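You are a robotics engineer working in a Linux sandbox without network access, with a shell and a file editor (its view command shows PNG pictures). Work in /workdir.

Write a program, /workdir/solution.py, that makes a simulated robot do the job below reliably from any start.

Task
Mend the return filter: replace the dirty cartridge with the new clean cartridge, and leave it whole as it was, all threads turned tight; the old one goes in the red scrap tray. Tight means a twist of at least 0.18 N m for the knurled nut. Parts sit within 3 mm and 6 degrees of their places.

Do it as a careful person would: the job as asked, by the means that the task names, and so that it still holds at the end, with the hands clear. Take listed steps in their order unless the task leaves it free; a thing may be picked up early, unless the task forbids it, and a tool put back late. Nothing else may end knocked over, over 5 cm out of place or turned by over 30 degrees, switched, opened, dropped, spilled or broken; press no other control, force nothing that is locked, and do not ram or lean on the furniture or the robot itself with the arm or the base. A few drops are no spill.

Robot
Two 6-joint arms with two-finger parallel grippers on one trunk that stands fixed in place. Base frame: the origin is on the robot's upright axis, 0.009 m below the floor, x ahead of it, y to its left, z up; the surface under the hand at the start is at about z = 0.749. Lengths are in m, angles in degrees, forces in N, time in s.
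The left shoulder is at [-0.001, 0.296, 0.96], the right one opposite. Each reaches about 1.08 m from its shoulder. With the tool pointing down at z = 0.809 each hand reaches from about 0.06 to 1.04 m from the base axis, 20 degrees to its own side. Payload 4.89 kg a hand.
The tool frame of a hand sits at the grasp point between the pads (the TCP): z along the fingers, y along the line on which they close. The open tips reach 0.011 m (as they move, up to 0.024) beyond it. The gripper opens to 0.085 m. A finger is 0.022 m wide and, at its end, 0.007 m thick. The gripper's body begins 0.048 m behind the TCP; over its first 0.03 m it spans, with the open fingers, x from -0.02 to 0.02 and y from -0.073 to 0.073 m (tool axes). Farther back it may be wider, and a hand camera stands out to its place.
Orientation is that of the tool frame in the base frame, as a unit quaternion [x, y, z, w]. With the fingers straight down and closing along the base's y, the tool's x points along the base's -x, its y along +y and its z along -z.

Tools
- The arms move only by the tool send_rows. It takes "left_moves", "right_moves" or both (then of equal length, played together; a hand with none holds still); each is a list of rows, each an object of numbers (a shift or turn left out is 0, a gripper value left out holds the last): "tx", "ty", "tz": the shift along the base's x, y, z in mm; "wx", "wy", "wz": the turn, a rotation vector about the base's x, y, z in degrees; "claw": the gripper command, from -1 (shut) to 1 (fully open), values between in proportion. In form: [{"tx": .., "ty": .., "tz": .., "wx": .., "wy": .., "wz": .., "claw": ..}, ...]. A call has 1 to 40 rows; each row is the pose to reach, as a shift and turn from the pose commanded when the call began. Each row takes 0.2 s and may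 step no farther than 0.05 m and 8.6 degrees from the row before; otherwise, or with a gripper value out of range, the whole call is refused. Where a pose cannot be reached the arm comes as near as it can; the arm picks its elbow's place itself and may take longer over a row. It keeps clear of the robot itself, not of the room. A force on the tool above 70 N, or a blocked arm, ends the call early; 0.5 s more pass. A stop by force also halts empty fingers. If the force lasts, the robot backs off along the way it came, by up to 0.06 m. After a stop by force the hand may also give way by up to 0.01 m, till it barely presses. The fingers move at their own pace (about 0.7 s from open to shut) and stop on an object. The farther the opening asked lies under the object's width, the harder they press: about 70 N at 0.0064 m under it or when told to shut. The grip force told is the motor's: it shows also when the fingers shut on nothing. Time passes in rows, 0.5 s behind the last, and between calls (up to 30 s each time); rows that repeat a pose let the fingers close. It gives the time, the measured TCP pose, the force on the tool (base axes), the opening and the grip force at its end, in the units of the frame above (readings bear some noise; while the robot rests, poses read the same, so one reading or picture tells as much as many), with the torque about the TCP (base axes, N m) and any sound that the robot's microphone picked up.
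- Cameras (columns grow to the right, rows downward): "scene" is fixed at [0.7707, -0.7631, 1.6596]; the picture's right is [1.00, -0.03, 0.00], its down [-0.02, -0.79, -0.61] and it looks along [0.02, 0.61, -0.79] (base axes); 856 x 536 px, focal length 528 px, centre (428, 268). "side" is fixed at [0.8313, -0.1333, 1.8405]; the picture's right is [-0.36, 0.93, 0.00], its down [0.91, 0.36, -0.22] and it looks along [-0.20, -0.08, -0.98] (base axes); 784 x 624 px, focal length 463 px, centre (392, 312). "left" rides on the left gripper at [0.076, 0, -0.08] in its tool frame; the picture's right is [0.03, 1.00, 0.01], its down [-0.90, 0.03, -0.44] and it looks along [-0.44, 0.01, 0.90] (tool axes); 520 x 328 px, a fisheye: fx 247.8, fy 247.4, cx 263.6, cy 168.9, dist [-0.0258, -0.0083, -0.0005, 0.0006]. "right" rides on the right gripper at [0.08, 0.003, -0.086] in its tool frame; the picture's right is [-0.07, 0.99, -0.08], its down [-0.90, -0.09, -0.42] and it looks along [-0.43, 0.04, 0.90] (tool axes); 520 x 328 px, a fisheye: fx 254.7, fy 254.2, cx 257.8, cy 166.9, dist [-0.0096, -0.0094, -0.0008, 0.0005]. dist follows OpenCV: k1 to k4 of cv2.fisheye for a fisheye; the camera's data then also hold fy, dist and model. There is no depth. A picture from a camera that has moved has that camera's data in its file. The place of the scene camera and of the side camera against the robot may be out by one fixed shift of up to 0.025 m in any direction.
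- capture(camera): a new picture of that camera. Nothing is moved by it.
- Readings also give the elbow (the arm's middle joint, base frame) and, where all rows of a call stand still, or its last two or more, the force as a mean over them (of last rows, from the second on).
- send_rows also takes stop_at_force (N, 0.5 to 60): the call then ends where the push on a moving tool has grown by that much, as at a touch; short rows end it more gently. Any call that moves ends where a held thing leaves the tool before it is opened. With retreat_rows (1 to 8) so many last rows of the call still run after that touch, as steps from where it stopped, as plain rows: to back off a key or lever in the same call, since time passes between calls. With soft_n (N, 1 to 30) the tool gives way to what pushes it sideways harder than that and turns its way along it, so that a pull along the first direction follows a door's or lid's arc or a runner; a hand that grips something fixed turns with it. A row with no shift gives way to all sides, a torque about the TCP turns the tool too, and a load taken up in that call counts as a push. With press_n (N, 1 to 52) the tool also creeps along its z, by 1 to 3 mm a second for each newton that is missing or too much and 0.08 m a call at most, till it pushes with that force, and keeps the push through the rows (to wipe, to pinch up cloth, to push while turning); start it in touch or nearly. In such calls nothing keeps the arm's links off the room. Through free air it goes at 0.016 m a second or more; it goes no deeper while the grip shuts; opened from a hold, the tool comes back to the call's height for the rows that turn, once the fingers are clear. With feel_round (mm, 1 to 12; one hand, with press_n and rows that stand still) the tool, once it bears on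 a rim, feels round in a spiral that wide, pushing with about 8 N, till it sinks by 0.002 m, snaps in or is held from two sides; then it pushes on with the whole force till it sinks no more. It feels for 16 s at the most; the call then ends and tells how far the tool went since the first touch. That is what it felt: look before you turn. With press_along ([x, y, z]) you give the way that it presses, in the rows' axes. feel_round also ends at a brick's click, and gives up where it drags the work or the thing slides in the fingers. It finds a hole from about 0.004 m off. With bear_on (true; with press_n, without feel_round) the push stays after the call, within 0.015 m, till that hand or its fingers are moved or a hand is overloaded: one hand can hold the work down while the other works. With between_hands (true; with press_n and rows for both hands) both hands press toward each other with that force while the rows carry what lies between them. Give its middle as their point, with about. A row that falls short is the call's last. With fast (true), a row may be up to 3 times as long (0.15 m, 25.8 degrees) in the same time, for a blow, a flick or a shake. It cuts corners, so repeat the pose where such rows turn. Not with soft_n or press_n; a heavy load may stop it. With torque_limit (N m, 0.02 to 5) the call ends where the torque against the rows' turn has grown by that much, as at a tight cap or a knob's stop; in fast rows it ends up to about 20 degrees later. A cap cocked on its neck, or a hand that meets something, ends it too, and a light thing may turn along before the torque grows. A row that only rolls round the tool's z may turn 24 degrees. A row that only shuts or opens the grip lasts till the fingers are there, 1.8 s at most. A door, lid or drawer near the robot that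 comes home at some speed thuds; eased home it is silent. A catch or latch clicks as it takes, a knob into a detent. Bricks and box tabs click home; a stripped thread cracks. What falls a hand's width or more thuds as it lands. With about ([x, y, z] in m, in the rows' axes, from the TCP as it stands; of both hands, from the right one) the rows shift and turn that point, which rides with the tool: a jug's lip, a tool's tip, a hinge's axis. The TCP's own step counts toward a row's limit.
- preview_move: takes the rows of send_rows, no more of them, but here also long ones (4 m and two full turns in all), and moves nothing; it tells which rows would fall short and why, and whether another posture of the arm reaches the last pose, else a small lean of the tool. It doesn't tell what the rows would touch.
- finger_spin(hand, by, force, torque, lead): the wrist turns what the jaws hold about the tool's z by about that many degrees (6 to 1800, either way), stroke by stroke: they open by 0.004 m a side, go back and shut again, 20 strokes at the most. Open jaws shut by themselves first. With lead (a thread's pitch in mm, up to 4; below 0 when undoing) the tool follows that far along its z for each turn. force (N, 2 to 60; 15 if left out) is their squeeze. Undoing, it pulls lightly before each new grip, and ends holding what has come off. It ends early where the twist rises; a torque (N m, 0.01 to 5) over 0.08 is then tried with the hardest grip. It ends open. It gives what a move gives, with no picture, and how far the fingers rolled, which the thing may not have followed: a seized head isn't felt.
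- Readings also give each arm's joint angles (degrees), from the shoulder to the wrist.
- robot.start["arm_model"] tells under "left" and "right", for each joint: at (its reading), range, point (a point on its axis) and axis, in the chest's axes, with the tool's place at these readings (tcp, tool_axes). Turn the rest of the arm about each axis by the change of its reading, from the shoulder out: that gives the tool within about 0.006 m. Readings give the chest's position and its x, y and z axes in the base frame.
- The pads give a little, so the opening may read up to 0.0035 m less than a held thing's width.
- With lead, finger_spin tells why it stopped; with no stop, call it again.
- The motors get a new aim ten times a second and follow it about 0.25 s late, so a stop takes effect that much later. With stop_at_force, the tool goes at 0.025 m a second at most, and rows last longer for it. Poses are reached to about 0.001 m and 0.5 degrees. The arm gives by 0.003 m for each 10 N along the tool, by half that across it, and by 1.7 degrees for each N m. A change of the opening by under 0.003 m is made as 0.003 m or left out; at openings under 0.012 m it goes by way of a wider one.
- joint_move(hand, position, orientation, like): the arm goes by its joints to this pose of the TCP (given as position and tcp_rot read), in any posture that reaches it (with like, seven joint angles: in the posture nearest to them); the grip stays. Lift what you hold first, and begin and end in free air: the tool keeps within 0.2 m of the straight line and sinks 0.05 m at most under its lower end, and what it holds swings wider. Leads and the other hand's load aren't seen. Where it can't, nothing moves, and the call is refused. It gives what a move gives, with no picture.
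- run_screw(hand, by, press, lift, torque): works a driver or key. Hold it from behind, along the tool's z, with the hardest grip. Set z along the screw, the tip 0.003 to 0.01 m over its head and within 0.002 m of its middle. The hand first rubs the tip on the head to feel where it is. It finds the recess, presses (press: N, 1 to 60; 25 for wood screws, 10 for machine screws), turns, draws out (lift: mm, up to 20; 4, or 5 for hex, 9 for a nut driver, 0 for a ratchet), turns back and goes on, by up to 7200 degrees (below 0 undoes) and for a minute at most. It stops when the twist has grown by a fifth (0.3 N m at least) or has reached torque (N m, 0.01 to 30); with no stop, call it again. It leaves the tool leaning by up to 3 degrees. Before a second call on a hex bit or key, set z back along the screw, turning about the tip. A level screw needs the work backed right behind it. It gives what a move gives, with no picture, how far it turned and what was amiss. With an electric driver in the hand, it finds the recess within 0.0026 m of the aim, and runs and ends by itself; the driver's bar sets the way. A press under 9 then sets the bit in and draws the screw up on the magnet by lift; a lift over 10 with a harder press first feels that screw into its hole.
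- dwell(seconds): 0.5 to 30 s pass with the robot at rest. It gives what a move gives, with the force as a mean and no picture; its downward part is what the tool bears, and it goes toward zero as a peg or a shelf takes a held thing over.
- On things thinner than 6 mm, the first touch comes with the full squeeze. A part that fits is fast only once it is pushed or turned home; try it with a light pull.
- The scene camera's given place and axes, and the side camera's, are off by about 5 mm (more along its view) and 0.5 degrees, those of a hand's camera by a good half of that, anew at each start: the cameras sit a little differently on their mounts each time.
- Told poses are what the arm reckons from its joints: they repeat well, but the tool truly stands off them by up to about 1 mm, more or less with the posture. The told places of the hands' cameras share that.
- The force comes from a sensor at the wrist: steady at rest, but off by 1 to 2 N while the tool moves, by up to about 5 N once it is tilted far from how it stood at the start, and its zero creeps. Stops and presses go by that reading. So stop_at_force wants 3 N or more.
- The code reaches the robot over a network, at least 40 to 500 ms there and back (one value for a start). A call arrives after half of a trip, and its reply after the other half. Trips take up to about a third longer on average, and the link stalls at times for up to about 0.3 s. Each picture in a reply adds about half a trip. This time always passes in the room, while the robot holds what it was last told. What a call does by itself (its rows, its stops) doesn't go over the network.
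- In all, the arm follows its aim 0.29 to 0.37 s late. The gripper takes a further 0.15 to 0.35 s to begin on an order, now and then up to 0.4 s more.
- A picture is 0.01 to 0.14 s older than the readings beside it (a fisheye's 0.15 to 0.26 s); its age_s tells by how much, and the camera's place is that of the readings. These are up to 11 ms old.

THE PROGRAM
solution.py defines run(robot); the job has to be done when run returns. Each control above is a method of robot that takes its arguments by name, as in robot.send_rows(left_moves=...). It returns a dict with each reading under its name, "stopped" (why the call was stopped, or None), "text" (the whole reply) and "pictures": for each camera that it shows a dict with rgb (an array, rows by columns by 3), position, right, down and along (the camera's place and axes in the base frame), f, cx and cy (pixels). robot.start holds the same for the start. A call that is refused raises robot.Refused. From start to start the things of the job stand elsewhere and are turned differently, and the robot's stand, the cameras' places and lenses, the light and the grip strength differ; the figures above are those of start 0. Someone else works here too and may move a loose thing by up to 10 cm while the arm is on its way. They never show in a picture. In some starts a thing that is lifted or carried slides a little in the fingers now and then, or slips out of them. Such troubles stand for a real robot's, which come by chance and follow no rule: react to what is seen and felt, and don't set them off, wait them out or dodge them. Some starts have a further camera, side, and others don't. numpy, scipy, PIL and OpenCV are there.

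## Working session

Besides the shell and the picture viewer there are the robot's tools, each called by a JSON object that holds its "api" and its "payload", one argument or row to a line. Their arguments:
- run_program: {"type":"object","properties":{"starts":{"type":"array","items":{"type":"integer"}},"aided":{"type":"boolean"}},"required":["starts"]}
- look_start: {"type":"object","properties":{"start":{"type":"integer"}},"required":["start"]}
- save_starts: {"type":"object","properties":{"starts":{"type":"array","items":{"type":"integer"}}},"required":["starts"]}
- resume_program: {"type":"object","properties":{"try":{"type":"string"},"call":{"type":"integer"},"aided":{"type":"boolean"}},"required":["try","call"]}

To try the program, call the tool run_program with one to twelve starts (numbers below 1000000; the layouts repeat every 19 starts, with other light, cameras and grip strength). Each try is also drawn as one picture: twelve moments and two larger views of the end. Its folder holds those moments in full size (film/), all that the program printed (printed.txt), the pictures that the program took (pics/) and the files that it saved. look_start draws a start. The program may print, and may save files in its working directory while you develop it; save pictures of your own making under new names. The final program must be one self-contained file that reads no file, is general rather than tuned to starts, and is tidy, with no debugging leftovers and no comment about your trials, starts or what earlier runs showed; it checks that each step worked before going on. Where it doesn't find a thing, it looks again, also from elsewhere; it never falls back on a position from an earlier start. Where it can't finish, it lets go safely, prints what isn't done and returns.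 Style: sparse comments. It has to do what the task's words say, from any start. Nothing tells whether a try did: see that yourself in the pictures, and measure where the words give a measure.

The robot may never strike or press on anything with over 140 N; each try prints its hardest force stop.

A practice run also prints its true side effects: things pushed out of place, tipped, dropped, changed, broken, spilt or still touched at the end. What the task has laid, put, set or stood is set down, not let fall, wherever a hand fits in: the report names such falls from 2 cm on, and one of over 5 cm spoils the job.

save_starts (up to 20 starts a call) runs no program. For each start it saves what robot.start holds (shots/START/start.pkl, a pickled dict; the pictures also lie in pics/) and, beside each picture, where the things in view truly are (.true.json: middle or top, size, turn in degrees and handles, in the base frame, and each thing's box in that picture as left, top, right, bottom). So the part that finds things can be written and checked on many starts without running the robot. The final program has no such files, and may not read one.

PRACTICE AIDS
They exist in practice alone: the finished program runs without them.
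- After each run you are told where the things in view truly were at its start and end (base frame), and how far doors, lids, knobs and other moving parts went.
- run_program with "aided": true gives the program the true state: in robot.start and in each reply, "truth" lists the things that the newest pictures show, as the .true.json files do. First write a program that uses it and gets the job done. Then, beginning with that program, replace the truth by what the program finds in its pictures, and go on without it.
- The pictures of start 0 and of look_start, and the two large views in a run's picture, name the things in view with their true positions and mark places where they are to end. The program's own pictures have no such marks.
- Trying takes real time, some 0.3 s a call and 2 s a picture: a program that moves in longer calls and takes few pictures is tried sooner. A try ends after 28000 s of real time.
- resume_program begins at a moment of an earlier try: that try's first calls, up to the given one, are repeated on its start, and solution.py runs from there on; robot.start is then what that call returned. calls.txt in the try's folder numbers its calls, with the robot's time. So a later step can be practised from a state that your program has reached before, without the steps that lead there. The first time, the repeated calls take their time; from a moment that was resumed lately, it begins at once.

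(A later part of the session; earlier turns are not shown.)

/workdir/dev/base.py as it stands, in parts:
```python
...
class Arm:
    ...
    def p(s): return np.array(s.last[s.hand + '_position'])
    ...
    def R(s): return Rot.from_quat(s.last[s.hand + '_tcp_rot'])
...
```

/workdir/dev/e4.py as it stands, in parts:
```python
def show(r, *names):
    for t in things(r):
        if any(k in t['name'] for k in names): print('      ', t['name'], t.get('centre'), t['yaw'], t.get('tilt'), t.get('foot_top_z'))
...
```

View /workdir/pics/z.png

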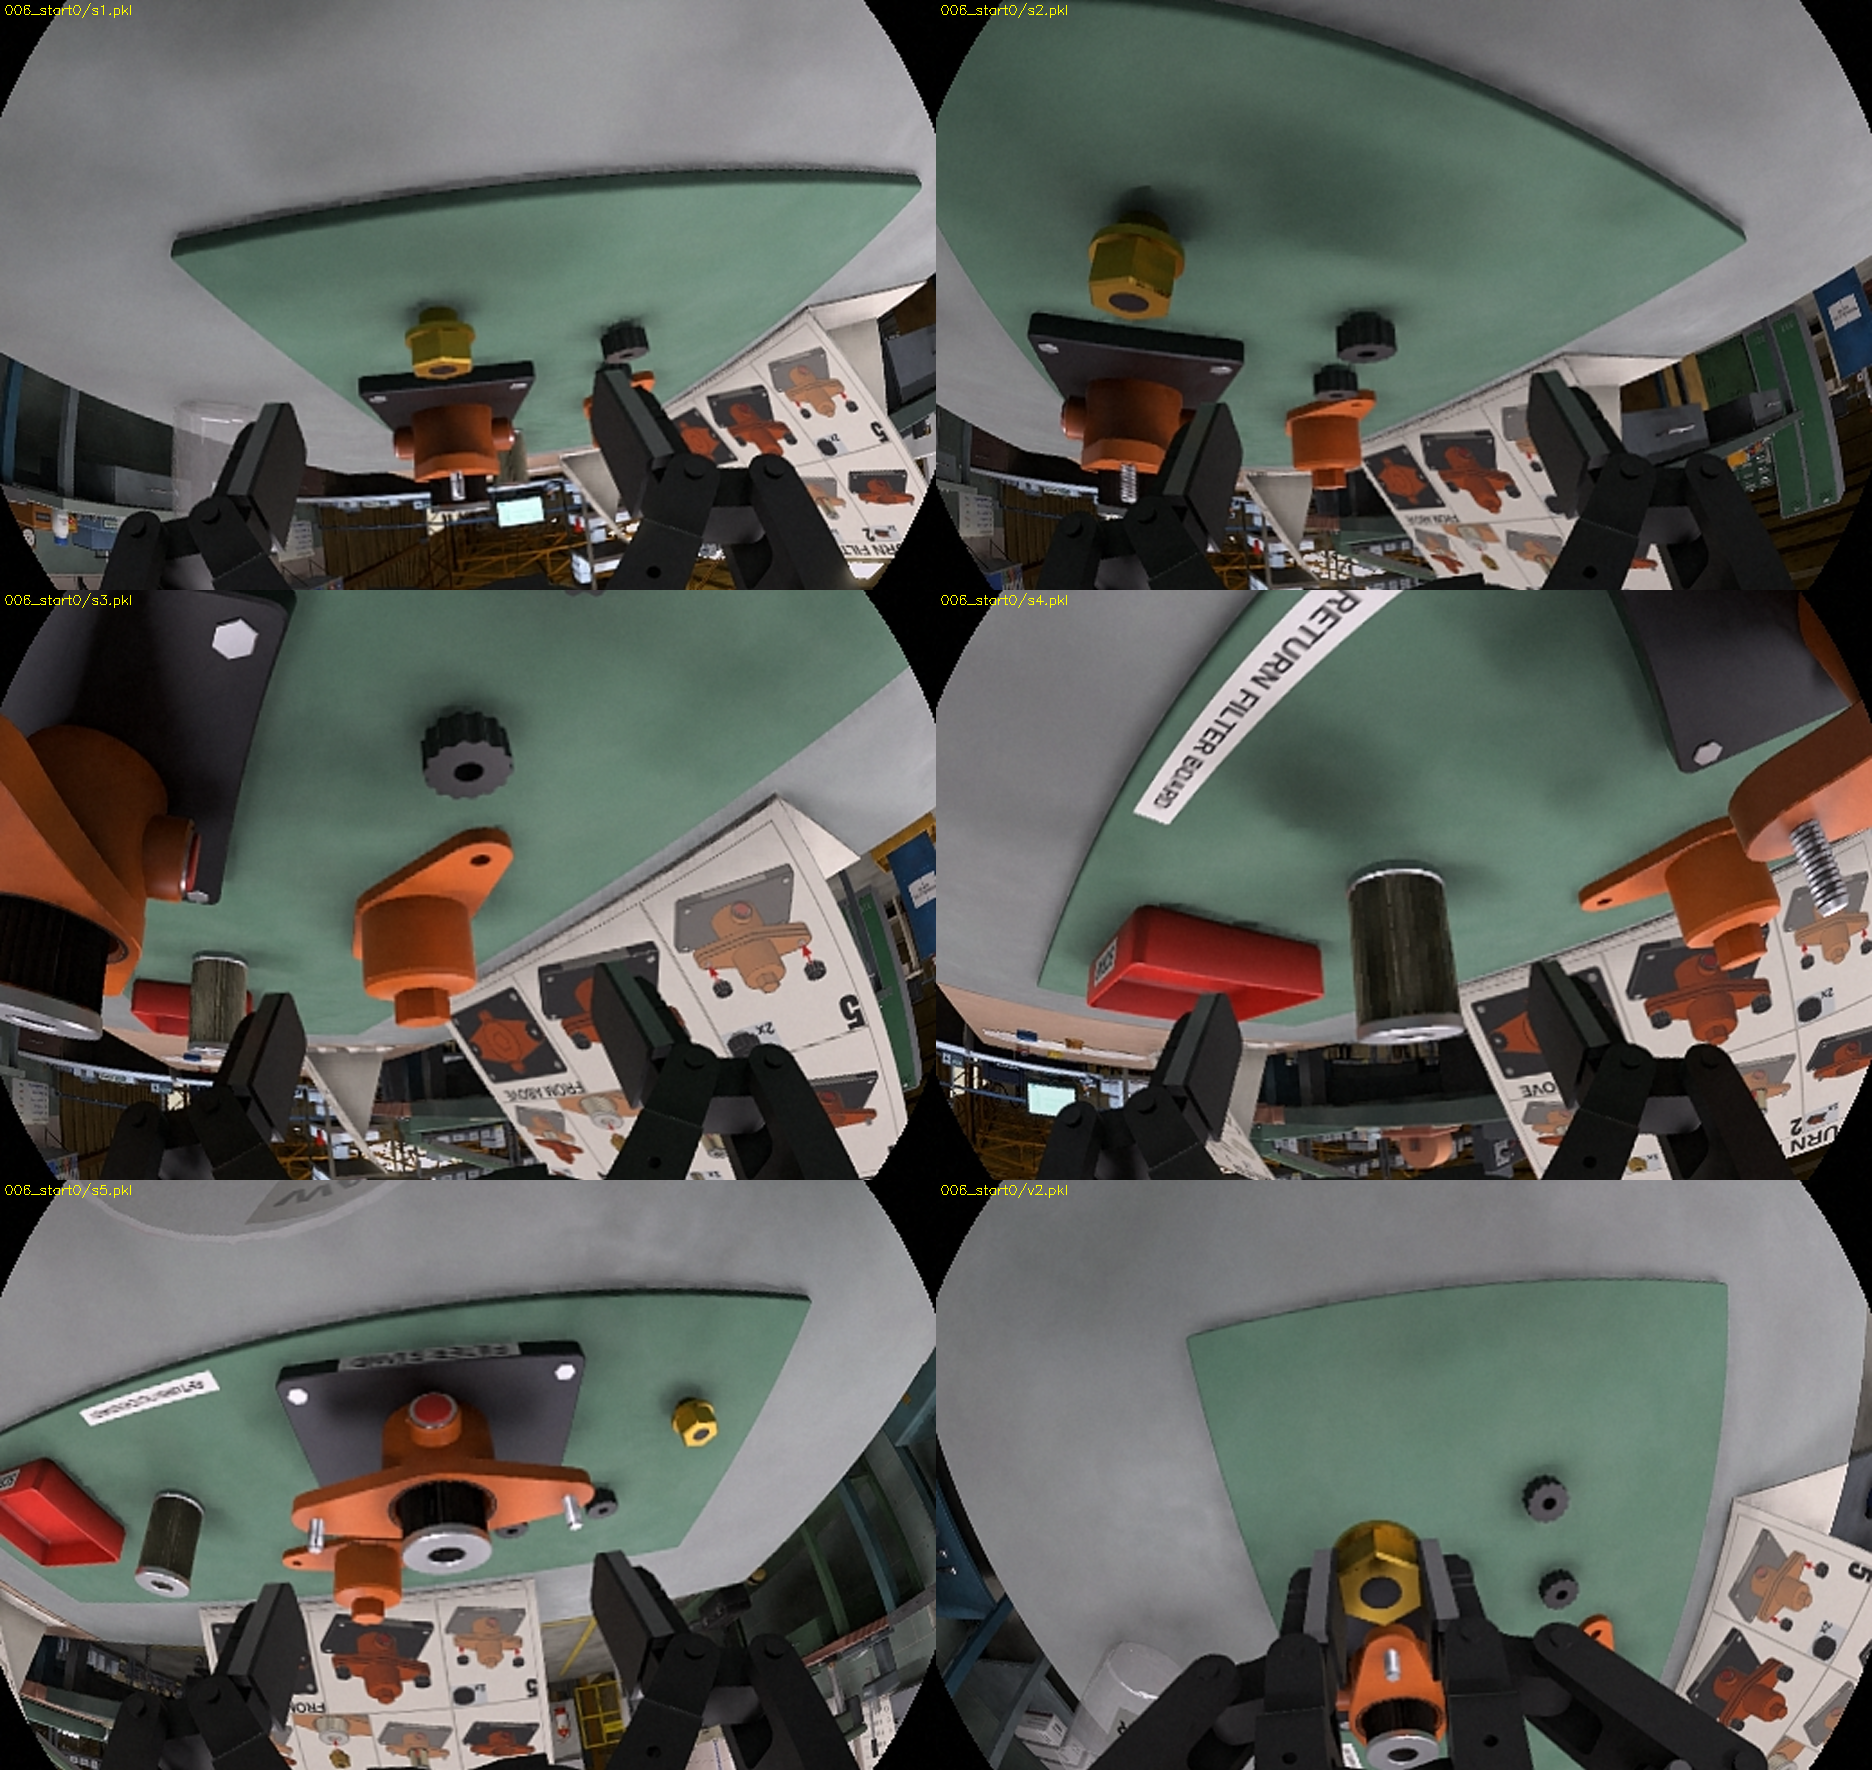

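```bash
mkdir -p /workdir/src; cd /workdir
cat > src/10_camera.py <<'EOF'
"""Changes the return filter's cartridge, guided by one hand's camera and by touch."""
import cv2
import numpy as np
from scipy.optimize import least_squares
from scipy.spatial.transform import Rotation

X, Y, Z = np.eye(3)
MM = 0.001


class Failed(Exception):
    """A step cannot be finished."""


class Lost(Exception):
    """The held part has left the fingers."""


def turn(axis, degrees):
    return Rotation.from_rotvec(np.asarray(axis) * degrees, degrees=True).as_matrix()


def rotvec(matrix):
    return Rotation.from_matrix(matrix).as_rotvec(degrees=True)


def heading(degrees):
    return np.array([np.cos(np.radians(degrees)), np.sin(np.radians(degrees)), 0.0])


def bearing(vector):
    return float(np.degrees(np.arctan2(vector[1], vector[0])))


def wrap(angle, period=360.0):
    return (angle + period / 2) % period - period / 2


def norm(vector):
    return np.linalg.norm(vector, axis=-1)


def at_height(point, z):
    return np.array([point[0], point[1], z])


class Pose:
    def __init__(self, p, R=None):
        self.p = np.array(p, float)
        self.R = np.eye(3) if R is None else R

    def __call__(self, points):
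        return np.asarray(points) @ self.R.T + self.p

    def __mul__(self, other):
        return Pose(self(other.p), self.R @ other.R)

    def inverse(self):
        return Pose(-self.p @ self.R, self.R.T)

    def shifted(self, by):
        return Pose(self.p + by, self.R)

    @property
    def yaw(self):
        return bearing(self.R[:, 0])

    @property
    def tilt(self):
        return float(np.degrees(np.arccos(np.clip(self.R[2, 2], -1, 1))))


class View:
    """A picture with its camera; `mount` corrects a hand camera's place in the tool frame."""

    def __init__(self, picture, tool=None, mount=np.zeros(6), screens=()):
        self.picture, self.tool, self.screens = picture, tool, list(screens)
        self.rgb = np.asarray(picture["rgb"], np.float32)
        self.focal = np.array([picture["f"], picture.get("fy", picture["f"])])
        self.centre = np.array([picture["cx"], picture["cy"]])
        self.dist = picture["dist"] if picture.get("model") == "fisheye" else None
        self.tone = cv2.GaussianBlur(np.sqrt(self.rgb + 8) * 20, (0, 0), 0.7)
        self.remount(mount)

    def remount(self, mount):
        T = self.tool.R if self.tool else np.eye(3)
        axes = np.array([self.picture[k] for k in ("right", "down", "along")]).T
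        self.eye = np.array(self.picture["position"]) + T @ mount[:3]
        self.axes = Rotation.from_rotvec(T @ mount[3:]).as_matrix() @ axes

    def bend(self, angle):
        if self.dist is None:
            return np.tan(np.minimum(angle, 1.5))
        k, a = self.dist, np.minimum(angle, 1.5) ** 2
        return angle * (1 + a * (k[0] + a * (k[1] + a * (k[2] + a * k[3]))))

    def project(self, points):
        c = (np.asarray(points) - self.eye) @ self.axes
        r = np.hypot(c[..., 0], c[..., 1]) + 1e-12
        return self.centre + self.focal * c[..., :2] * (self.bend(np.arctan2(r, c[..., 2])) / r)[..., None]

    def on_plane(self, pixels, z):
        d = (np.asarray(pixels, float) - self.centre) / self.focal
        r = norm(d)[..., None] + 1e-12
        angles = np.linspace(0, 1.45, 1500)
        a = np.interp(r, self.bend(angles), angles)
        ray = np.concatenate([d / r * np.sin(a), np.cos(a)], -1) @ self.axes.T
        return self.eye + ray * (z - self.eye[2]) / np.minimum(ray[..., 2:], -1e-3)

    def inside(self, pixels, margin=3):
        h, w = self.rgb.shape[:2]
        u, v = pixels[..., 0], pixels[..., 1]
        ok = (u >= margin) & (v >= margin) & (u < w - 1 - margin) & (v < h - 1 - margin)
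        return ok if self.dist is None else ok & (norm(pixels - self.centre) < 0.47 * w - margin)

    def sample(self, image, pixels):
        q = np.asarray(pixels, np.float32)
        flat = q.ndim == 2
        q = q[None] if flat else q
        got = cv2.remap(image, q[..., 0], q[..., 1], cv2.INTER_LINEAR, borderMode=cv2.BORDER_REPLICATE)
        return got[0] if flat else got

    def sees(self, points, others=()):
        ok = self.inside(self.project(points))
        for shape, pose in self.screens + list(others):
            ok &= ~shape.hides(pose, points, self.eye)
        return ok


def plane_grid(centre, half, step):
    offsets = np.arange(-half, half + step / 2, step)
    return centre + offsets[None, :, None] * X + offsets[:, None, None] * Y


def is_green(rgb):
    r, g, b = np.moveaxis(rgb, -1, 0)
    return (g > 1.13 * r + 2) & (g > 1.03 * b) & (b > 0.55 * g)


def is_orange(rgb):
    r, g, b = np.moveaxis(rgb, -1, 0)
    return (r > 1.35 * g) & (r > 1.6 * b) & (r > 35)


def is_brass(rgb):
    r, g, b = np.moveaxis(rgb, -1, 0)
    return (g > 1.5 * b + 5) & (r > 0.95 * g) & (r < 1.5 * g)


def blobs(mask, least):
    count, labels, stats, centres = cv2.connectedComponentsWithStats(mask.astype(np.uint8))
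    order = sorted(range(1, count), key=lambda k: -stats[k, cv2.CC_STAT_AREA])
    return [(labels == k, centres[k]) for k in order if stats[k, cv2.CC_STAT_AREA] >= least]
EOF
cat > src/20_shapes.py <<'EOF'


def ring(radius, corners=24, x=0.0, y=0.0):
    a = np.arange(corners) * 2 * np.pi / corners
    return np.c_[x + radius * np.cos(a), y + radius * np.sin(a)]


def box(half_x, half_y, x=0.0, y=0.0):
    return np.array([[half_x, half_y], [-half_x, half_y], [-half_x, -half_y], [half_x, -half_y]]) + [x, y]


def hull(*outlines):
    points = np.concatenate(outlines).astype(np.float32)
    return cv2.convexHull(points)[:, 0].astype(float)


class Shape:
    """Upright convex prisms (outline, foot, top) and flat marks (outline, height), given in mm."""

    def __init__(self, prisms, marks=(), size=1.0, spacing=1.5):
        k = size * MM
        self.spacing = spacing * k
        self.prisms = [(o * k, z0 * k, z1 * k) for o, z0, z1 in prisms]
        self.height = max(z1 for _, _, z1 in self.prisms)
        self.middle = Z * self.height / 2
        self.corners = [np.r_[np.c_[o, np.full(len(o), z0)], np.c_[o, np.full(len(o), z1)]]
                        for o, z0, z1 in self.prisms]
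        self.radius = max(norm(o).max() for o, _, _ in self.prisms)
        self.planes = []
        for o, z0, z1 in self.prisms:
            side = np.roll(o, -1, 0) - o
            n = np.c_[side[:, 1], -side[:, 0], np.zeros(len(o))] / norm(side)[:, None]
            self.planes.append((np.r_[n, [Z, -Z]], np.r_[(n[:, :2] * o).sum(1), z1, -z0]))
        loops = [(o, z) for o, z0, z1 in self.prisms for z in (z0, z1)] + [(o * k, z * k) for o, z in marks]
        self.rims = [np.concatenate(part) for part in zip(*(self.trace(o, z) for o, z in loops))]

    def trace(self, outline, z):
        side = np.roll(outline, -1, 0) - outline
        ends = np.cumsum(norm(side))
        count = max(int(ends[-1] / self.spacing), 12)
        along = (np.arange(count) + 0.5) * ends[-1] / count
        i = np.searchsorted(ends, along)
        tangent = side[i] / norm(side[i])[:, None]
        points = outline[i] + side[i] - tangent * (ends[i] - along)[:, None]
        return np.c_[points, np.full(count, z)], np.c_[tangent, np.zeros(count)]

    def hides(self, pose, points, eye):
        back = pose.inverse()
        start = back(points)
        ray = back(eye) - start
        hidden = np.zeros(start.shape[:-1], bool)
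        for normals, offsets in self.planes:
            gap = offsets - 0.15 * MM - start @ normals.T
            rate = ray @ normals.T + 1e-12
            enter = np.where(rate < 0, gap / rate, 0).max(-1)
            leave = np.where(rate > 0, gap / rate, 1).min(-1)
            hidden |= enter < leave
        return hidden

    def edges(self, pose, view, others=()):
        """Points and tangents, in the shape's frame, of the edges that the view can show."""
        eye = pose.inverse()(view.eye)
        points, tangents = [self.rims[0]], [self.rims[1]]
        for (o, z0, z1), (normals, offsets) in zip(self.prisms, self.planes):
            faces = (normals @ eye > offsets)[:-2]
            shown = faces != np.roll(faces, 1) if len(o) > 8 else faces | np.roll(faces, 1)
            heights = np.arange(z0 + self.spacing / 2, z1, self.spacing)
            for corner in o[shown]:
                points.append(np.c_[np.tile(corner, (len(heights), 1)), heights])
                tangents.append(np.tile(Z, (len(heights), 1)))
        points, tangents = np.concatenate(points), np.concatenate(tangents)
        sight = (points - eye) / norm(points - eye)[:, None]
        ok = view.sees(pose(points), [(self, pose)] + list(others)) & (norm(np.cross(sight, tangents)) > 0.25)
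        return points[ok], tangents[ok]

    def silhouette(self, pose, view):
        mask = np.zeros(view.rgb.shape[:2], np.uint8)
        for corners in self.corners:
            outline = cv2.convexHull(np.round(view.project(pose(corners)) * 8).astype(np.int32))
            cv2.fillConvexPoly(mask, outline, 1, shift=3)
        return mask > 0


# The parts' drawings in mm; the true size is measured as one common factor.
BOLT_X, BOLT_Y, BOLT_TOP = 67.6, 43.1, 12.7
STUD_X, STUD_TOP = 64.3, 77.3
FLANGE_TOP, COVER_FLANGE, DOME_TOP, COVER_TOP = 60.8, 7.8, 50.0, 63.7
BOWL_FLOOR, CARTRIDGE_TOP, VALVE_STUB = 17.6, 68.6, 9.8
FLANGE = hull(ring(31.4, 36), ring(14.2, 24, STUD_X), ring(14.2, 24, -STUD_X))
BOLTS = np.array([[i * BOLT_X, j * BOLT_Y, BOLT_TOP] for i in (-1, 1) for j in (-1, 1)]) * MM
DRAWINGS = {
    "housing": ([(box(78.5, 54), 0, 11), (ring(28), 11, 50), (FLANGE, 50, FLANGE_TOP), (box(10, 42), 20, 40)]
                + [(ring(3.9, 12, x), FLANGE_TOP, STUD_TOP) for x in (-STUD_X, STUD_X)], [], 3.0),
    "cover": ([(FLANGE, 0, COVER_FLANGE), (ring(27.5, 36), COVER_FLANGE, 46), (ring(13.8, 6), 48, COVER_TOP)],
              [(ring(4.7, 24, x), COVER_FLANGE) for x in (-STUD_X, STUD_X)], 2.0),
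    "cartridge": ([(ring(21.6, 36), 0, CARTRIDGE_TOP)], [(ring(9), CARTRIDGE_TOP), (ring(9), 0)], 1.5),
    "valve": ([(ring(8), 0, VALVE_STUB), (ring(14.7), VALVE_STUB, 12.5), (ring(13.8, 6), 12.5, 25.5)],
              [(ring(6), 25.5)], 1.0),
    "nut": ([(ring(8), 0, 4), (ring(12.2), 4, 16.7)], [(ring(3.7), 16.7), (ring(3.7), 0)], 0.8),
}


def make_shape(kind, size):
    prisms, marks, spacing = DRAWINGS[kind]
    return Shape(prisms, marks, size, spacing)
EOF
cat > dev/util.py <<'EOF'
import glob,pickle,os
os.chdir('/workdir')
for f in sorted(glob.glob('src/*.py')): exec(compile(open(f).read(),f,'exec'))
np.set_printoptions(precision=4,suppress=True,linewidth=170)
FIX0=np.load('dev/fix0.npy')[6:]
def load(f,mount=FIX0):
    d=pickle.load(open(f,'rb')); v=View(d['pic'],Pose(d['p'],Rotation.from_quat(d['q']).as_matrix()),mount); v.w=d['w']; return v
def overlay(v,items,size=440,pad=1.25):
    pts=np.concatenate([v.project(p(s.edges(p,v,[i for i in items if i[1] is not p])[0])) for s,p in items])
    lo,hi=pts.min(0),pts.max(0); c=(lo+hi)/2; k=size/((hi-lo).max()*pad)
    M=np.array([[k,0,size/2-k*c[0]],[0,k,size/2-k*c[1]]])
    im=cv2.warpAffine((255*(v.rgb/255)**0.7),M,(size,size),flags=cv2.INTER_CUBIC).clip(0,255).astype(np.uint8)[...,::-1].copy()
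    for q in pts: cv2.circle(im,tuple(np.round((q*k+M[:,2])*8).astype(int).tolist()),7,(255,255,0),-1,cv2.LINE_AA,3)
    return im
def sheet(ims,cols,out='pics/z.png'):
    ims=list(ims)+[ims[0]*0]*(-len(ims)%cols)
    cv2.imwrite(out,np.vstack([np.hstack(ims[i:i+cols]) for i in range(0,len(ims),cols)]))
EOF
cat > dev/g1.py <<'EOF'
from util import *
S={k:make_shape(k,1) for k in DRAWINGS}
P=lambda x,y,z,yaw:Pose([x,y,z],turn(Z,yaw))
H=P(.7387,-.1795,.757,-51)
L=lambda r,n:load(f'runs/00{r}_start0/{n}.pkl')
cov=P(.902,-.136,.757,-50.2); val=P(.637,-.054,.757,-51); nut=P(.794,-.070,.757,0); car=P(.913,-.3,.757,0)
sheet([overlay(L(6,'s5'),[(S['housing'],H)]),overlay(L(3,'inn0'),[(S['housing'],H)]),overlay(L(6,'s3'),[(S['cover'],cov)]),overlay(L(5,'x0'),[(S['cover'],cov)]),
overlay(L(6,'s2'),[(S['valve'],val)]),overlay(L(6,'v3'),[(S['valve'],val)]),overlay(L(6,'s1'),[(S['valve'],val)]),overlay(L(6,'s3'),[(S['nut'],nut)]),
overlay(L(6,'s2'),[(S['nut'],P(.738,-.026,.757,0))]),overlay(L(5,'y0'),[(S['nut'],P(.738,-.026,.757,0))]),overlay(L(6,'s4'),[(S['cartridge'],car)]),overlay(L(5,'k1'),[(S['cartridge'],car)])],4)
EOF
cd dev; python3 g1.py
```

```text
(no output)
```

View /workdir/pics/z.png

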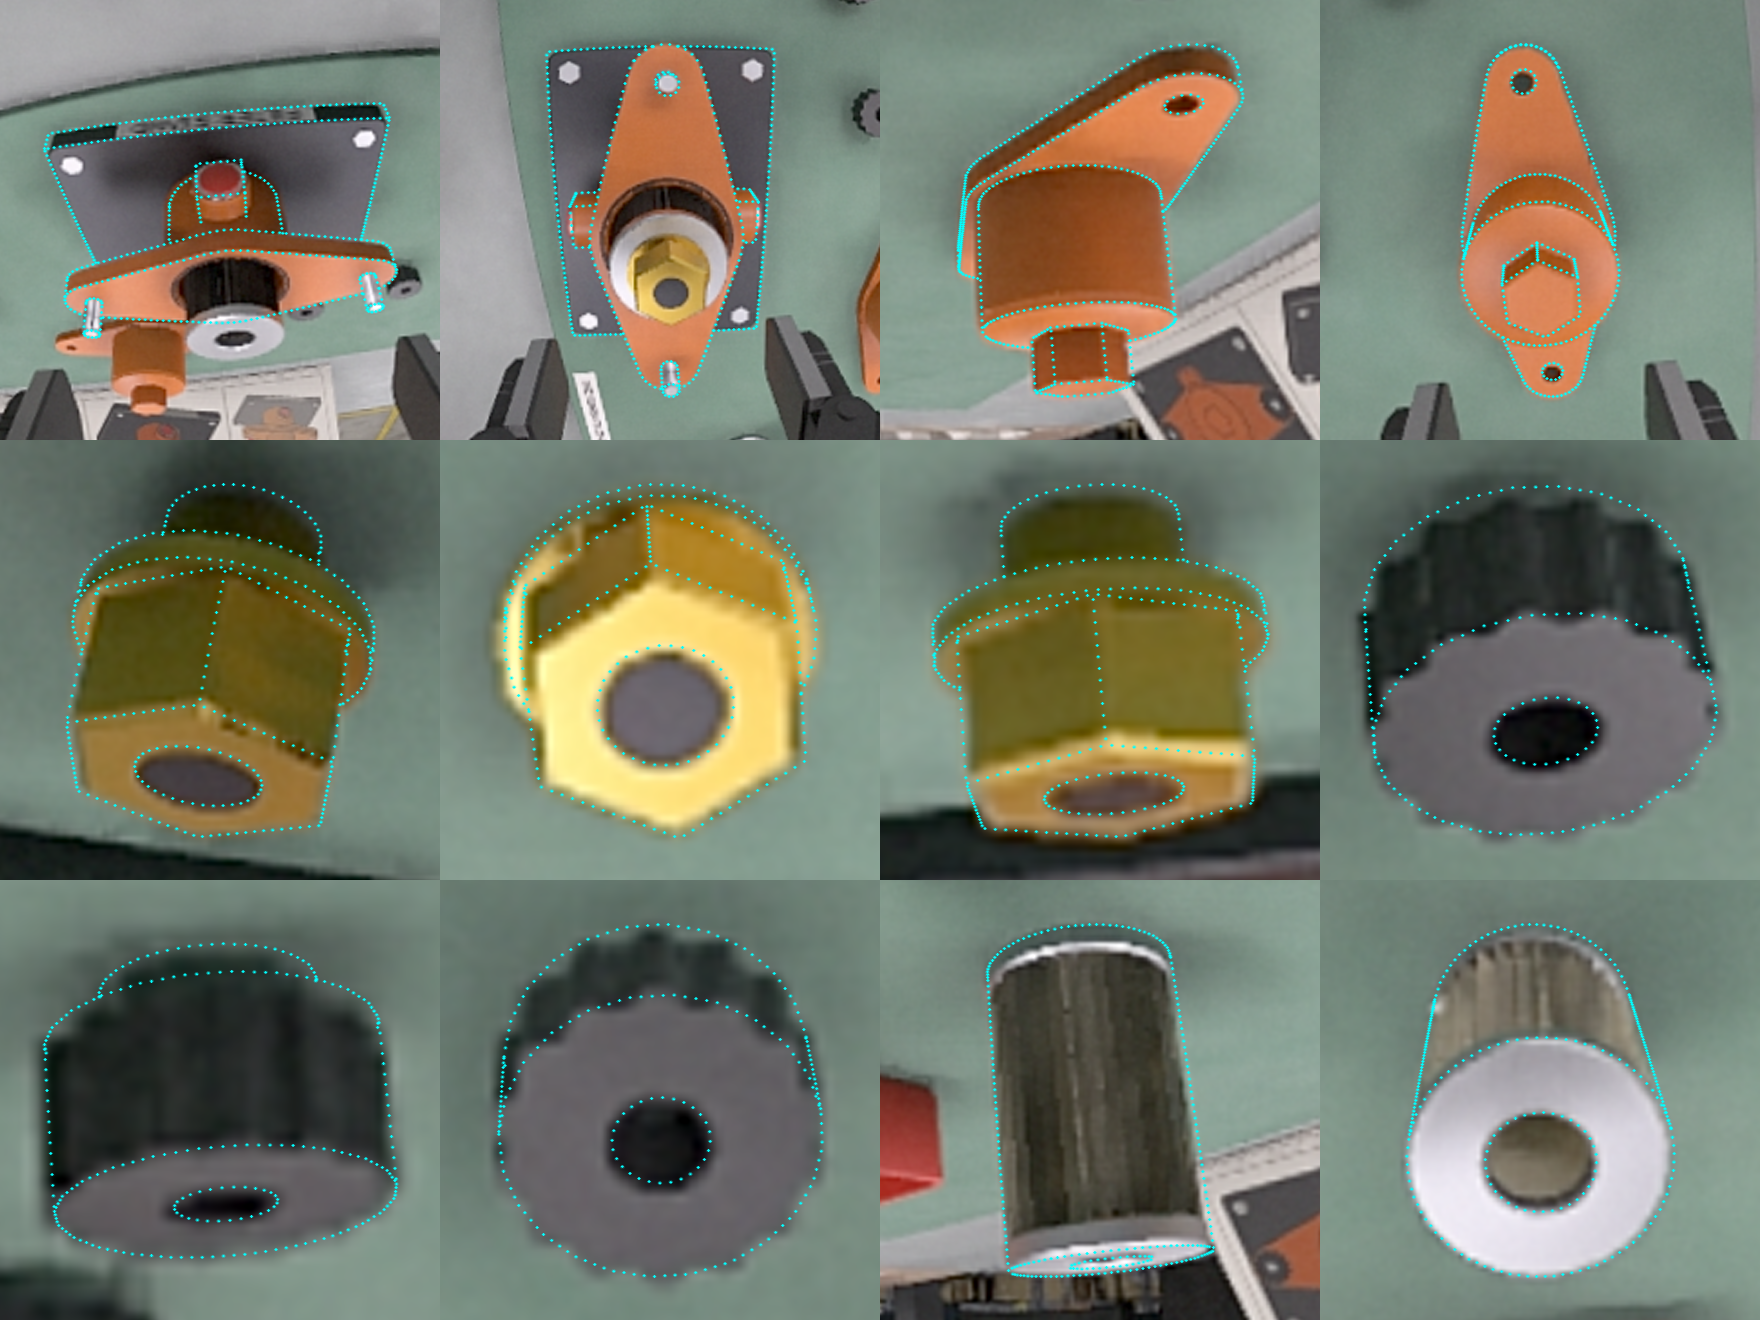

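```bash
cd /workdir; cat > src/30_fit.py <<'EOF'


def edge_offsets(view, points, tangents, reach):
    """For each model edge point: its pixel, its normal, and the offset and strength of the nearest real edge."""
    pixels = view.project(points)
    along = view.project(points + tangents * 0.2 * MM) - pixels
    normals = along[:, ::-1] * [1, -1] / (norm(along)[:, None] + 1e-12)
    steps = np.arange(-reach - 1, reach + 1.01, 0.5)
    profile = view.sample(view.tone, pixels[:, None] + normals[:, None] * steps[:, None])
    slope = norm(profile[:, 2:] - profile[:, :-2])
    before, here, after, steps = slope[:, :-2], slope[:, 1:-1], slope[:, 2:], steps[2:-2]
    merit = np.sqrt(here) * ((here >= before) & (here > after)) * np.exp(-0.7 * (steps / reach) ** 2)
    pick = np.arange(len(points)), merit.argmax(1)
    a, b, c = before[pick], here[pick], after[pick]
    offsets = steps[pick[1]] + np.clip(0.25 * (a - c) / np.minimum(a - 2 * b + c, -1e-6), -0.25, 0.25)
    return pixels, normals, offsets, b * (merit[pick] > 0)


def fit_edges(shape, pose, views, slide=(X, Y), spin=(), others=(), reaches=(5, 3, 2, 1.5)):
    """Moves the shape along and about the given axes onto the pictures' edges; gives it with its support."""
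    def moved(start, x):
        shift = sum((d * v * MM for d, v in zip(slide, x)), np.zeros(3))
        R = turn(sum((d * v for d, v in zip(spin, x[len(slide):])), np.zeros(3)), 1.0)
        middle = start(shape.middle)
        return Pose(middle + shift + R @ (start.p - middle), R @ start.R)

    count, support = len(slide) + len(spin), 0.0
    for reach in reaches:
        rows = []
        for view in views:
            points, tangents = shape.edges(pose, view, others)
            if len(points) < 20:
                continue
            pixels, normals, offsets, strength = edge_offsets(view, pose(points), tangents @ pose.R.T, reach)
            rates = [((view.project(moved(pose, e * 0.1)(points)) - pixels) * normals).sum(1) * 10
                     for e in np.eye(count)]
            rows.append(np.column_stack(rates + [offsets, strength]))
        if not rows:
            return pose, 0.0
        rows = np.concatenate(rows)
        J, offsets, trust = rows[:, :-2], rows[:, -2], np.clip((rows[:, -1] - 5) / 10, 0, 1)
        x = np.zeros(count)
        for width in (reach, reach / 2, reach / 3):
            w = trust / (1 + ((offsets - J @ x) / width) ** 2)
            x = np.linalg.solve(J.T @ (J * w[:, None]) + 0.3 * np.eye(count), J.T @ (w * offsets))
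        pose = moved(pose, x)
        support = float(np.mean(trust * np.exp(-0.5 * ((offsets - J @ x) / 0.9) ** 2)))
    return pose, support
EOF
cat > dev/g2.py <<'EOF'
from util import *
import time
P=lambda x,y,z,yaw:Pose([x,y,z],turn(Z,yaw))
L=lambda r,*ns:[load(f'runs/00{r}_start0/{n}.pkl') for n in ns]
def tune(name,make,x0,pose,views,spin):
    x=np.array(x0,float)
    def score(x,pose):
        s=Shape(*make(*x),1,DRAWINGS[name][2]); return fit_edges(s,pose,views,spin=spin,reaches=(2,))
    pose,b=fit_edges(Shape(*make(*x),1,DRAWINGS[name][2]),pose,views,spin=spin); pose,b=score(x,pose); b0=b
    for st in (.8,.4,.4,.2):
        for i in range(len(x)):
            for d in (st,-st):
                y=x.copy(); y[i]+=d; p,s=score(y,pose)
                if s>b+5e-4: x,b,pose=y,s,p; break
    s=Shape(*make(*x),1,DRAWINGS[name][2])
    print(name,x0,'->',x.round(1),round(b0,3),round(b,3),pose.p,round(pose.yaw,2))
    print('   ',[(((p.p-pose.p)[:2]*1000).round(1).tolist(),round(sc,2)) for p,sc in (fit_edges(s,pose,[v],spin=spin) for v in views)])
tune('nut',lambda a,b,c,d,e:([(ring(a),0,b),(ring(c),b,d)],[(ring(e),d)]),[7.5,5,12.2,16.7,3.7],P(.738,-.026,.757,0),L(6,'s2','s1','v3','v2','u0')+L(5,'y0'),())
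tune('valve',lambda a,b,c,d,e,f,g:([(ring(a),0,b),(ring(c),b,d),(ring(e,6),d,f)],[(ring(g),f)]),[8,9.8,14.7,12.5,13.8,25.5,6],P(.637,-.054,.757,-51),L(6,'s2','s1','v3','v4','s0','s5'),(Z,))
tune('cartridge',lambda a,b,c,d:([(ring(a,36),b,c)],[(ring(d),c)]),[21.6,2,68.6,9],P(.913,-.3,.757,0),L(6,'s4','s5')+L(5,'k0','k1')+L(3,'in1'),())
tune('cover',lambda a,b,c,d,e,f,g,h,i,j:([(hull(ring(a,36),ring(b,24,c),ring(b,24,-c)),0,d),(ring(e,36),d,f),(ring(g,6),h,i)],[(ring(j,24,x),d) for x in(-c,c)]),[31.4,14.2,64.3,7.8,27.5,46,13.8,48,63.7,4.7],P(.902,-.136,.757,-50.2),L(6,'s3','u0')+L(5,'x0')+L(3,'cov5','in2'),(Z,))
tune('housing',lambda A,B,C,a,b,c,d,e,f,g:([(box(A,B),0,C),(ring(28),C,d),(hull(ring(a,36),ring(b,24,c),ring(b,24,-c)),d,e)]+[(ring(f,12,x),e,g) for x in(-c,c)],[]),[78.5,54,11,31.4,14.2,64.3,50,60.8,3.9,77.3],P(.7387,-.1795,.757,-51),L(6,'s5','u0')+L(3,'in1','inn0','inn1','inn2'),(Z,))
EOF
cd dev; time python3 g2.py
```

```text
nut [7.5, 5, 12.2, 16.7, 3.7] -> [ 7.1  5.4 12.6 16.7  3.9] 0.832 0.849 [ 0.7379 -0.0264  0.757 ] 0.0
    [([0.3, 0.1], 0.86), ([0.1, 0.0], 0.89), ([-0.4, 0.1], 0.9), ([-0.4, -0.4], 0.89), ([0.0, -0.3], 0.84), ([0.2, 0.0], 0.83)]
valve [8, 9.8, 14.7, 12.5, 13.8, 25.5, 6] -> [ 7.2  9.8 14.7 12.5 13.  25.5  6. ] 0.743 0.779 [ 0.6373 -0.0545  0.757 ] -50.57
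    [([0.2, -0.0], 0.78), ([0.3, -0.2], 0.77), ([-0.4, 0.2], 0.81), ([-0.1, -0.0], 0.84), ([-0.2, 0.0], 0.78), ([0.1, -0.7], 0.81)]
cartridge [21.6, 2, 68.6, 9] -> [21.   3.4 67.8  9. ] 0.632 0.795 [ 0.913  -0.3006  0.757 ] 0.0
    [([0.3, 0.1], 0.77), ([0.8, -0.1], 0.86), ([-0.2, -0.1], 0.83), ([0.1, 0.1], 0.76), ([0.0, -0.0], 0.82)]
cover [31.4, 14.2, 64.3, 7.8, 27.5, 46, 13.8, 48, 63.7, 4.7] -> [31.4 13.8 64.3  7.6 27.7 46.2 13.4 48.4 63.3  4.3] 0.831 0.868 [ 0.902  -0.1368  0.757 ] -50.1
    [([0.4, -0.1], 0.91), ([-0.0, 0.2], 0.91), ([0.1, -0.2], 0.84), ([-0.1, 0.2], 0.82), ([-0.2, -0.2], 0.89)]
housing [78.5, 54, 11, 31.4, 14.2, 64.3, 50, 60.8, 3.9, 77.3] -> [78.5 54.  10.6 31.4 13.6 64.7 51.2 60.4  3.1 77.3] 0.746 0.796 [ 0.7386 -0.1795  0.757 ] -51.05
    [([0.1, 0.1], 0.72), ([-0.2, -0.1], 0.88), ([0.2, -0.1], 0.76), ([0.0, 0.1], 0.89), ([-0.0, 0.1], 0.72), ([-0.0, -0.1], 0.88)]
real	0m3.344s
user	0m3.256s
sys	0m0.148s
```

```bash
cd /workdir; python3 - <<'EOF'
import re
s=open('src/20_shapes.py').read()
i=s.index("# The parts' drawings"); j=s.index("def make_shape")
s=s[:i]+'''# The parts' drawings in mm; their true size is measured as one common factor.
BOLT_X, BOLT_Y, BOLT_TOP = 67.6, 43.1, 12.7
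STUD_X, STUD_TOP, PITCH = 64.5, 77.3, 1.25
PLATE_TOP, FLANGE_TOP, COVER_FLANGE, DOME_TOP = 10.6, 60.6, 7.6, 49.5
BOWL_FLOOR, CARTRIDGE_TOP, VALVE_STUB = 17.6, 68.3, 9.8
FLANGE = hull(ring(31.4, 36), ring(13.7, 24, STUD_X), ring(13.7, 24, -STUD_X))
BOLTS = np.array([[i * BOLT_X, j * BOLT_Y, BOLT_TOP] for i in (-1, 1) for j in (-1, 1)]) * MM
DRAWINGS = {
    "housing": ([(box(78.5, 54), 0, PLATE_TOP), (ring(28), PLATE_TOP, 51.2), (box(10, 42), 20, 40),
                 (FLANGE, 51.2, FLANGE_TOP)]
                + [(ring(3.2, 12, x), FLANGE_TOP, STUD_TOP) for x in (-STUD_X, STUD_X)], [], 3.0),
    "cover": ([(FLANGE, 0, COVER_FLANGE), (ring(27.7, 36), COVER_FLANGE, 46.2), (ring(13.5, 6), 48.4, 63.4)],
              [(ring(4.3, 24, x), COVER_FLANGE) for x in (-STUD_X, STUD_X)], 2.0),
    "cartridge": ([(ring(21.2, 36), 3, CARTRIDGE_TOP)], [(ring(9), CARTRIDGE_TOP), (ring(9), 0)], 1.5),
    "valve": ([(ring(7.4), 0, VALVE_STUB), (ring(14.7), VALVE_STUB, 12.5), (ring(13.3, 6), 12.5, 25.5)],
              [(ring(6), 25.5)], 1.0),
    "nut": ([(ring(7.2), 0, 5.4), (ring(12.5), 5.4, 16.7)], [(ring(3.8), 16.7), (ring(3.8), 0)], 0.8),
}


'''+s[j:]
open('src/20_shapes.py','w').write(s)
EOF
cat > src/40_arm.py <<'EOF'


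DOWN = turn(Y, 180)
FULL_OPEN = 0.085
ROW_KEYS = ("tx", "ty", "tz", "wx", "wy", "wz")


def pointing(yaw, lean=0.0):
    """Fingers down with the camera behind them, seen along `yaw`; `lean` swings the tips forward."""
    return turn(Z, yaw) @ turn(Y, -lean) @ DOWN


def swing_and_yaw(R):
    axis = np.cross(-Z, R[:, 2])
    swing = axis / (norm(axis) + 1e-12) * np.degrees(np.arctan2(norm(axis), -R[2, 2]))
    return swing, bearing(turn(swing, -1.0) @ -R[:, 0])


def tip_reach(opening):
    return float(np.interp(opening, [0, 0.025, 0.045, 0.065, 0.085], [0.0237, 0.0238, 0.0218, 0.0177, 0.011]))


def finger_shape(opening):
    half, tip = opening / MM / 2, tip_reach(opening) / MM
    pads = [(box(11.5, 5, 0, side * (half + 4)), tip - 40, tip + 0.5) for side in (-1, 1)]
    links = [(box(15, 14, 0, side * (half + 14)), -50, tip - 33) for side in (-1, 1)]
    return Shape(pads + links + [(box(38, 60), -80, -52)], spacing=50)


class Linkage:
    """The arm's geometry: where its links lie for a tool pose."""

    def __init__(self, start, hand):
        model = start["arm_model"][hand]
        point, across = np.array(model["point"]), np.array(model["axis"][1])
        self.base = point[0] + start["chest position"]
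        self.upper_side, self.fore_side, self.wrist_side = (point[[1, 3, 5]] - point[0]) @ across
        flat = point - np.outer(point @ across, across)
        self.upper, self.fore = norm(flat[3] - flat[1]), norm(flat[4] - flat[3])
        to_tool = np.array(model["tcp"]) - point[5]
        self.knuckle = abs(to_tool @ model["axis"][5])
        self.hand = np.sqrt(to_tool @ to_tool - self.knuckle ** 2)

    def azimuth(self, point):
        d = (point - self.base)[:2]
        return bearing(d) - np.degrees(np.arcsin(np.clip(self.wrist_side / norm(d), -1, 1)))

    def solve(self, tool):
        """Gives the elbow's bend, the wrist's roll and the links as (end, end, radius), or None out of reach."""
        along = tool.R[:, 2]
        wrist = tool.p - self.hand * along
        ahead = heading(self.azimuth(wrist))
        across = np.cross(Z, ahead)
        knuckle = np.cross(along, across)
        if norm(knuckle) < 0.4:
            return None
        knuckle /= norm(knuckle)
        inner = wrist - self.knuckle * knuckle
        out, up = (inner - self.base) @ ahead, inner[2] - self.base[2]
        cosine = (out ** 2 + up ** 2 - self.upper ** 2 - self.fore ** 2) / (2 * self.upper * self.fore)
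        if not -0.9 < cosine < 1:
            return None
        bend = np.arccos(cosine)
        rise = np.arctan2(up, out) + np.arctan2(self.fore * np.sin(bend), self.upper + self.fore * cosine)
        elbow = self.base + self.upper * (ahead * np.cos(rise) + Z * np.sin(rise))
        outer = inner + across * (self.fore_side - self.wrist_side)
        cap = across * np.sign(self.wrist_side) * 0.02
        links = [(self.base + across * self.upper_side, elbow + across * self.upper_side, 0.055),
                 (elbow + across * self.upper_side + cap, elbow - cap, 0.06),
                 (elbow + across * self.fore_side, outer, 0.042), (outer - cap, inner, 0.044),
                 (inner - 0.025 * knuckle, wrist, 0.044), (wrist, tool.p - 0.09 * along, 0.044)]
        roll = np.degrees(np.arctan2(-tool.R[:, 1] @ knuckle, -tool.R[:, 0] @ knuckle))
        return np.degrees(bend), roll, links

    def reaches(self, tool, least_bend=18.0):
        found = self.solve(tool)
        return found is not None and found[0] > least_bend and abs(found[1]) < 166
EOF
cat > dev/k1.py <<'EOF'
from util import *
import json
st=pickle.load(open('shots/0/start.pkl','rb')); K=Linkage(st,'right'); print(vars(K)); print(vars(Linkage(st,'left')))
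b,r,l=K.solve(Pose([0.9908,-0.4282,0.8334],pointing(135.3,-22))); print(b,r,l[2][0])
for i in range(19):
    T={t['name']:t for t in json.load(open(f'shots/{i}/pics/000_scene.true.json'))['things'][::-1]}
    c=np.array(T['filter cover']['centre']); yaw=T['red scrap tray']['yaw']; tr=np.array(T['red scrap tray']['top']); zb=tr[2]-.004
    B=Pose(at_height(c,zb),turn(Z,yaw)); out=[]
    for hand in('right','left'):
      K=Linkage(st,hand); best=(-9,)
      for du,dv in[(0,0),(-.025,.015),(-.025,-.015)]:
        for y in range(-180,180,15):
          for lean in range(-35,36,5):
            R=pointing(y,lean); t=Pose(tr+B.R@[du,dv,.06]-R[:,2]*.012,R)
            if not(K.reaches(t) and K.reaches(t.shifted(Z*.045),12)): continue
            cl=9
            for a,b,r in K.solve(t)[2]:
                p=B.inverse()(a+np.linspace(0,1,20)[:,None]*(b-a))
                d=np.hypot(np.maximum(np.abs(p[:,1]+.245)-.055,0),np.maximum(p[:,2]-.262,0))-r; cl=min(cl,d.min())
            best=max(best,(round(float(cl),3),du,dv,y,lean))
      out.append(best)
    print(i,yaw,out)
EOF
cd dev; time python3 k1.py
```

```text
{'base': array([ 0.06  , -0.42  ,  0.9599]), 'upper_side': np.float64(0.13802519999999996), 'fore_side': np.float64(0.007031039999999988), 'wrist_side': np.float64(0.13402395), 'upper': np.float64(0.42495872510490346), 'fore': np.float64(0.3920231204317594), 'knuckle': np.float64(0.10001025000000004), 'hand': np.float64(0.24195943853244806)}
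{'base': array([0.06  , 0.42  , 0.9599]), 'upper_side': np.float64(-0.13797627), 'fore_side': np.float64(-0.007003290000000009), 'wrist_side': np.float64(-0.13399288999999998), 'upper': np.float64(0.4249590296043089), 'fore': np.float64(0.39203476853935226), 'knuckle': np.float64(0.10005763), 'hand': np.float64(0.24205811425933046)}
41.01167375940222 142.62043330322146 [ 0.445  -0.4481  1.1378]
0 -47.0 [(0.015, -0.025, -0.015, 105, -5), (-9,)]
1 -40.0 [(-0.005, -0.025, -0.015, 30, 10), (-9,)]
2 -43.0 [(0.003, -0.025, -0.015, 15, 5), (-9,)]
3 -41.0 [(-0.002, -0.025, -0.015, 45, 10), (-9,)]
4 4.0 [(-9,), (0.232, -0.025, 0.015, 120, -35)]
5 -42.0 [(-0.006, -0.025, -0.015, 30, 10), (-9,)]
6 -39.0 [(-0.003, -0.025, -0.015, 120, -20), (-9,)]
7 -40.0 [(-0.018, -0.025, -0.015, 150, -15), (-9,)]
8 -50.0 [(0.025, -0.025, -0.015, 90, -15), (-9,)]
9 -45.0 [(0.0, -0.025, -0.015, 135, -10), (-9,)]
10 -42.0 [(-0.008, -0.025, -0.015, 15, 10), (-9,)]
11 3.0 [(0.016, -0.025, 0.015, 0, 35), (-9,)]
12 -51.0 [(0.031, -0.025, -0.015, 75, -15), (-9,)]
13 -49.0 [(0.018, -0.025, -0.015, 90, -5), (-9,)]
14 -47.0 [(0.019, -0.025, -0.015, 90, -10), (-9,)]
15 -42.0 [(-0.003, -0.025, -0.015, 45, 10), (-9,)]
16 -45.0 [(0.018, -0.025, -0.015, 90, -5), (-9,)]
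17 -45.0 [(0.004, -0.025, -0.015, 120, -10), (-9,)]
18 -46.0 [(-0.012, -0.025, -0.015, 45, 15), (-9,)]
real	0m4.900s
user	0m5.008s
sys	0m0.048s
```

{"api": "save_starts", "payload": {
  "starts": [20,21,22,23,24,25,26,27,28,29,30,31,32,33,34,35,36,37,42,49]
}}

```text
shots/20: start.pkl, pics/000_scene.true.json, pics/000_right.true.json, pics/000_left.true.json, pics/000_side.true.json
shots/21: start.pkl, pics/000_scene.true.json, pics/000_right.true.json, pics/000_left.true.json, pics/000_side.true.json
shots/22: start.pkl, pics/000_scene.true.json, pics/000_right.true.json, pics/000_left.true.json, pics/000_side.true.json
shots/23: start.pkl, pics/000_scene.true.json, pics/000_right.true.json, pics/000_left.true.json, pics/000_side.true.json
shots/24: start.pkl, pics/000_scene.true.json, pics/000_right.true.json, pics/000_left.true.json, pics/000_side.true.json
shots/25: start.pkl, pics/000_scene.true.json, pics/000_right.true.json, pics/000_left.true.json, pics/000_side.true.json
shots/26: start.pkl, pics/000_scene.true.json, pics/000_right.true.json, pics/000_left.true.json, pics/000_side.true.json
shots/27: start.pkl, pics/000_scene.true.json, pics/000_right.true.json, pics/000_left.true.json, pics/000_side.true.json
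shots/28: start.pkl, pics/000_scene.true.json, pics/000_right.true.json, pics/000_left.true.json, pics/000_side.true.json
shots/29: start.pkl, pics/000_scene.true.json, pics/000_right.true.json, pics/000_left.true.json, pics/000_side.true.json
shots/30: start.pkl, pics/000_scene.true.json, pics/000_right.true.json, pics/000_left.true.json, pics/000_side.true.json
shots/31: start.pkl, pics/000_scene.true.json, pics/000_right.true.json, pics/000_left.true.json, pics/000_side.true.json
shots/32: start.pkl, pics/000_scene.true.json, pics/000_right.true.json, pics/000_left.true.json, pics/000_side.true.json
shots/33: start.pkl, pics/000_scene.true.json, pics/000_right.true.json, pics/000_left.true.json, pics/000_side.true.json
shots/34: start.pkl, pics/000_scene.true.json, pics/000_right.true.json, pics/000_left.true.json, pics/000_side.true.json
shots/35: start.pkl, pics/000_scene.true.json, pics/000_right.true.json, pics/000_left.true.json, pics/000_side.true.json
shots/36: start.pkl, pics/000_scene.true.json, pics/000_right.true.json, pics/000_left.true.json, pics/000_side.true.json
shots/37: start.pkl, pics/000_scene.true.json, pics/000_right.true.json, pics/000_left.true.json, pics/000_side.true.json
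shots/42: start.pkl, pics/000_scene.true.json, pics/000_right.true.json, pics/000_left.true.json, pics/000_side.true.json
shots/49: start.pkl, pics/000_scene.true.json, pics/000_right.true.json, pics/000_left.true.json, pics/000_side.true.json
```

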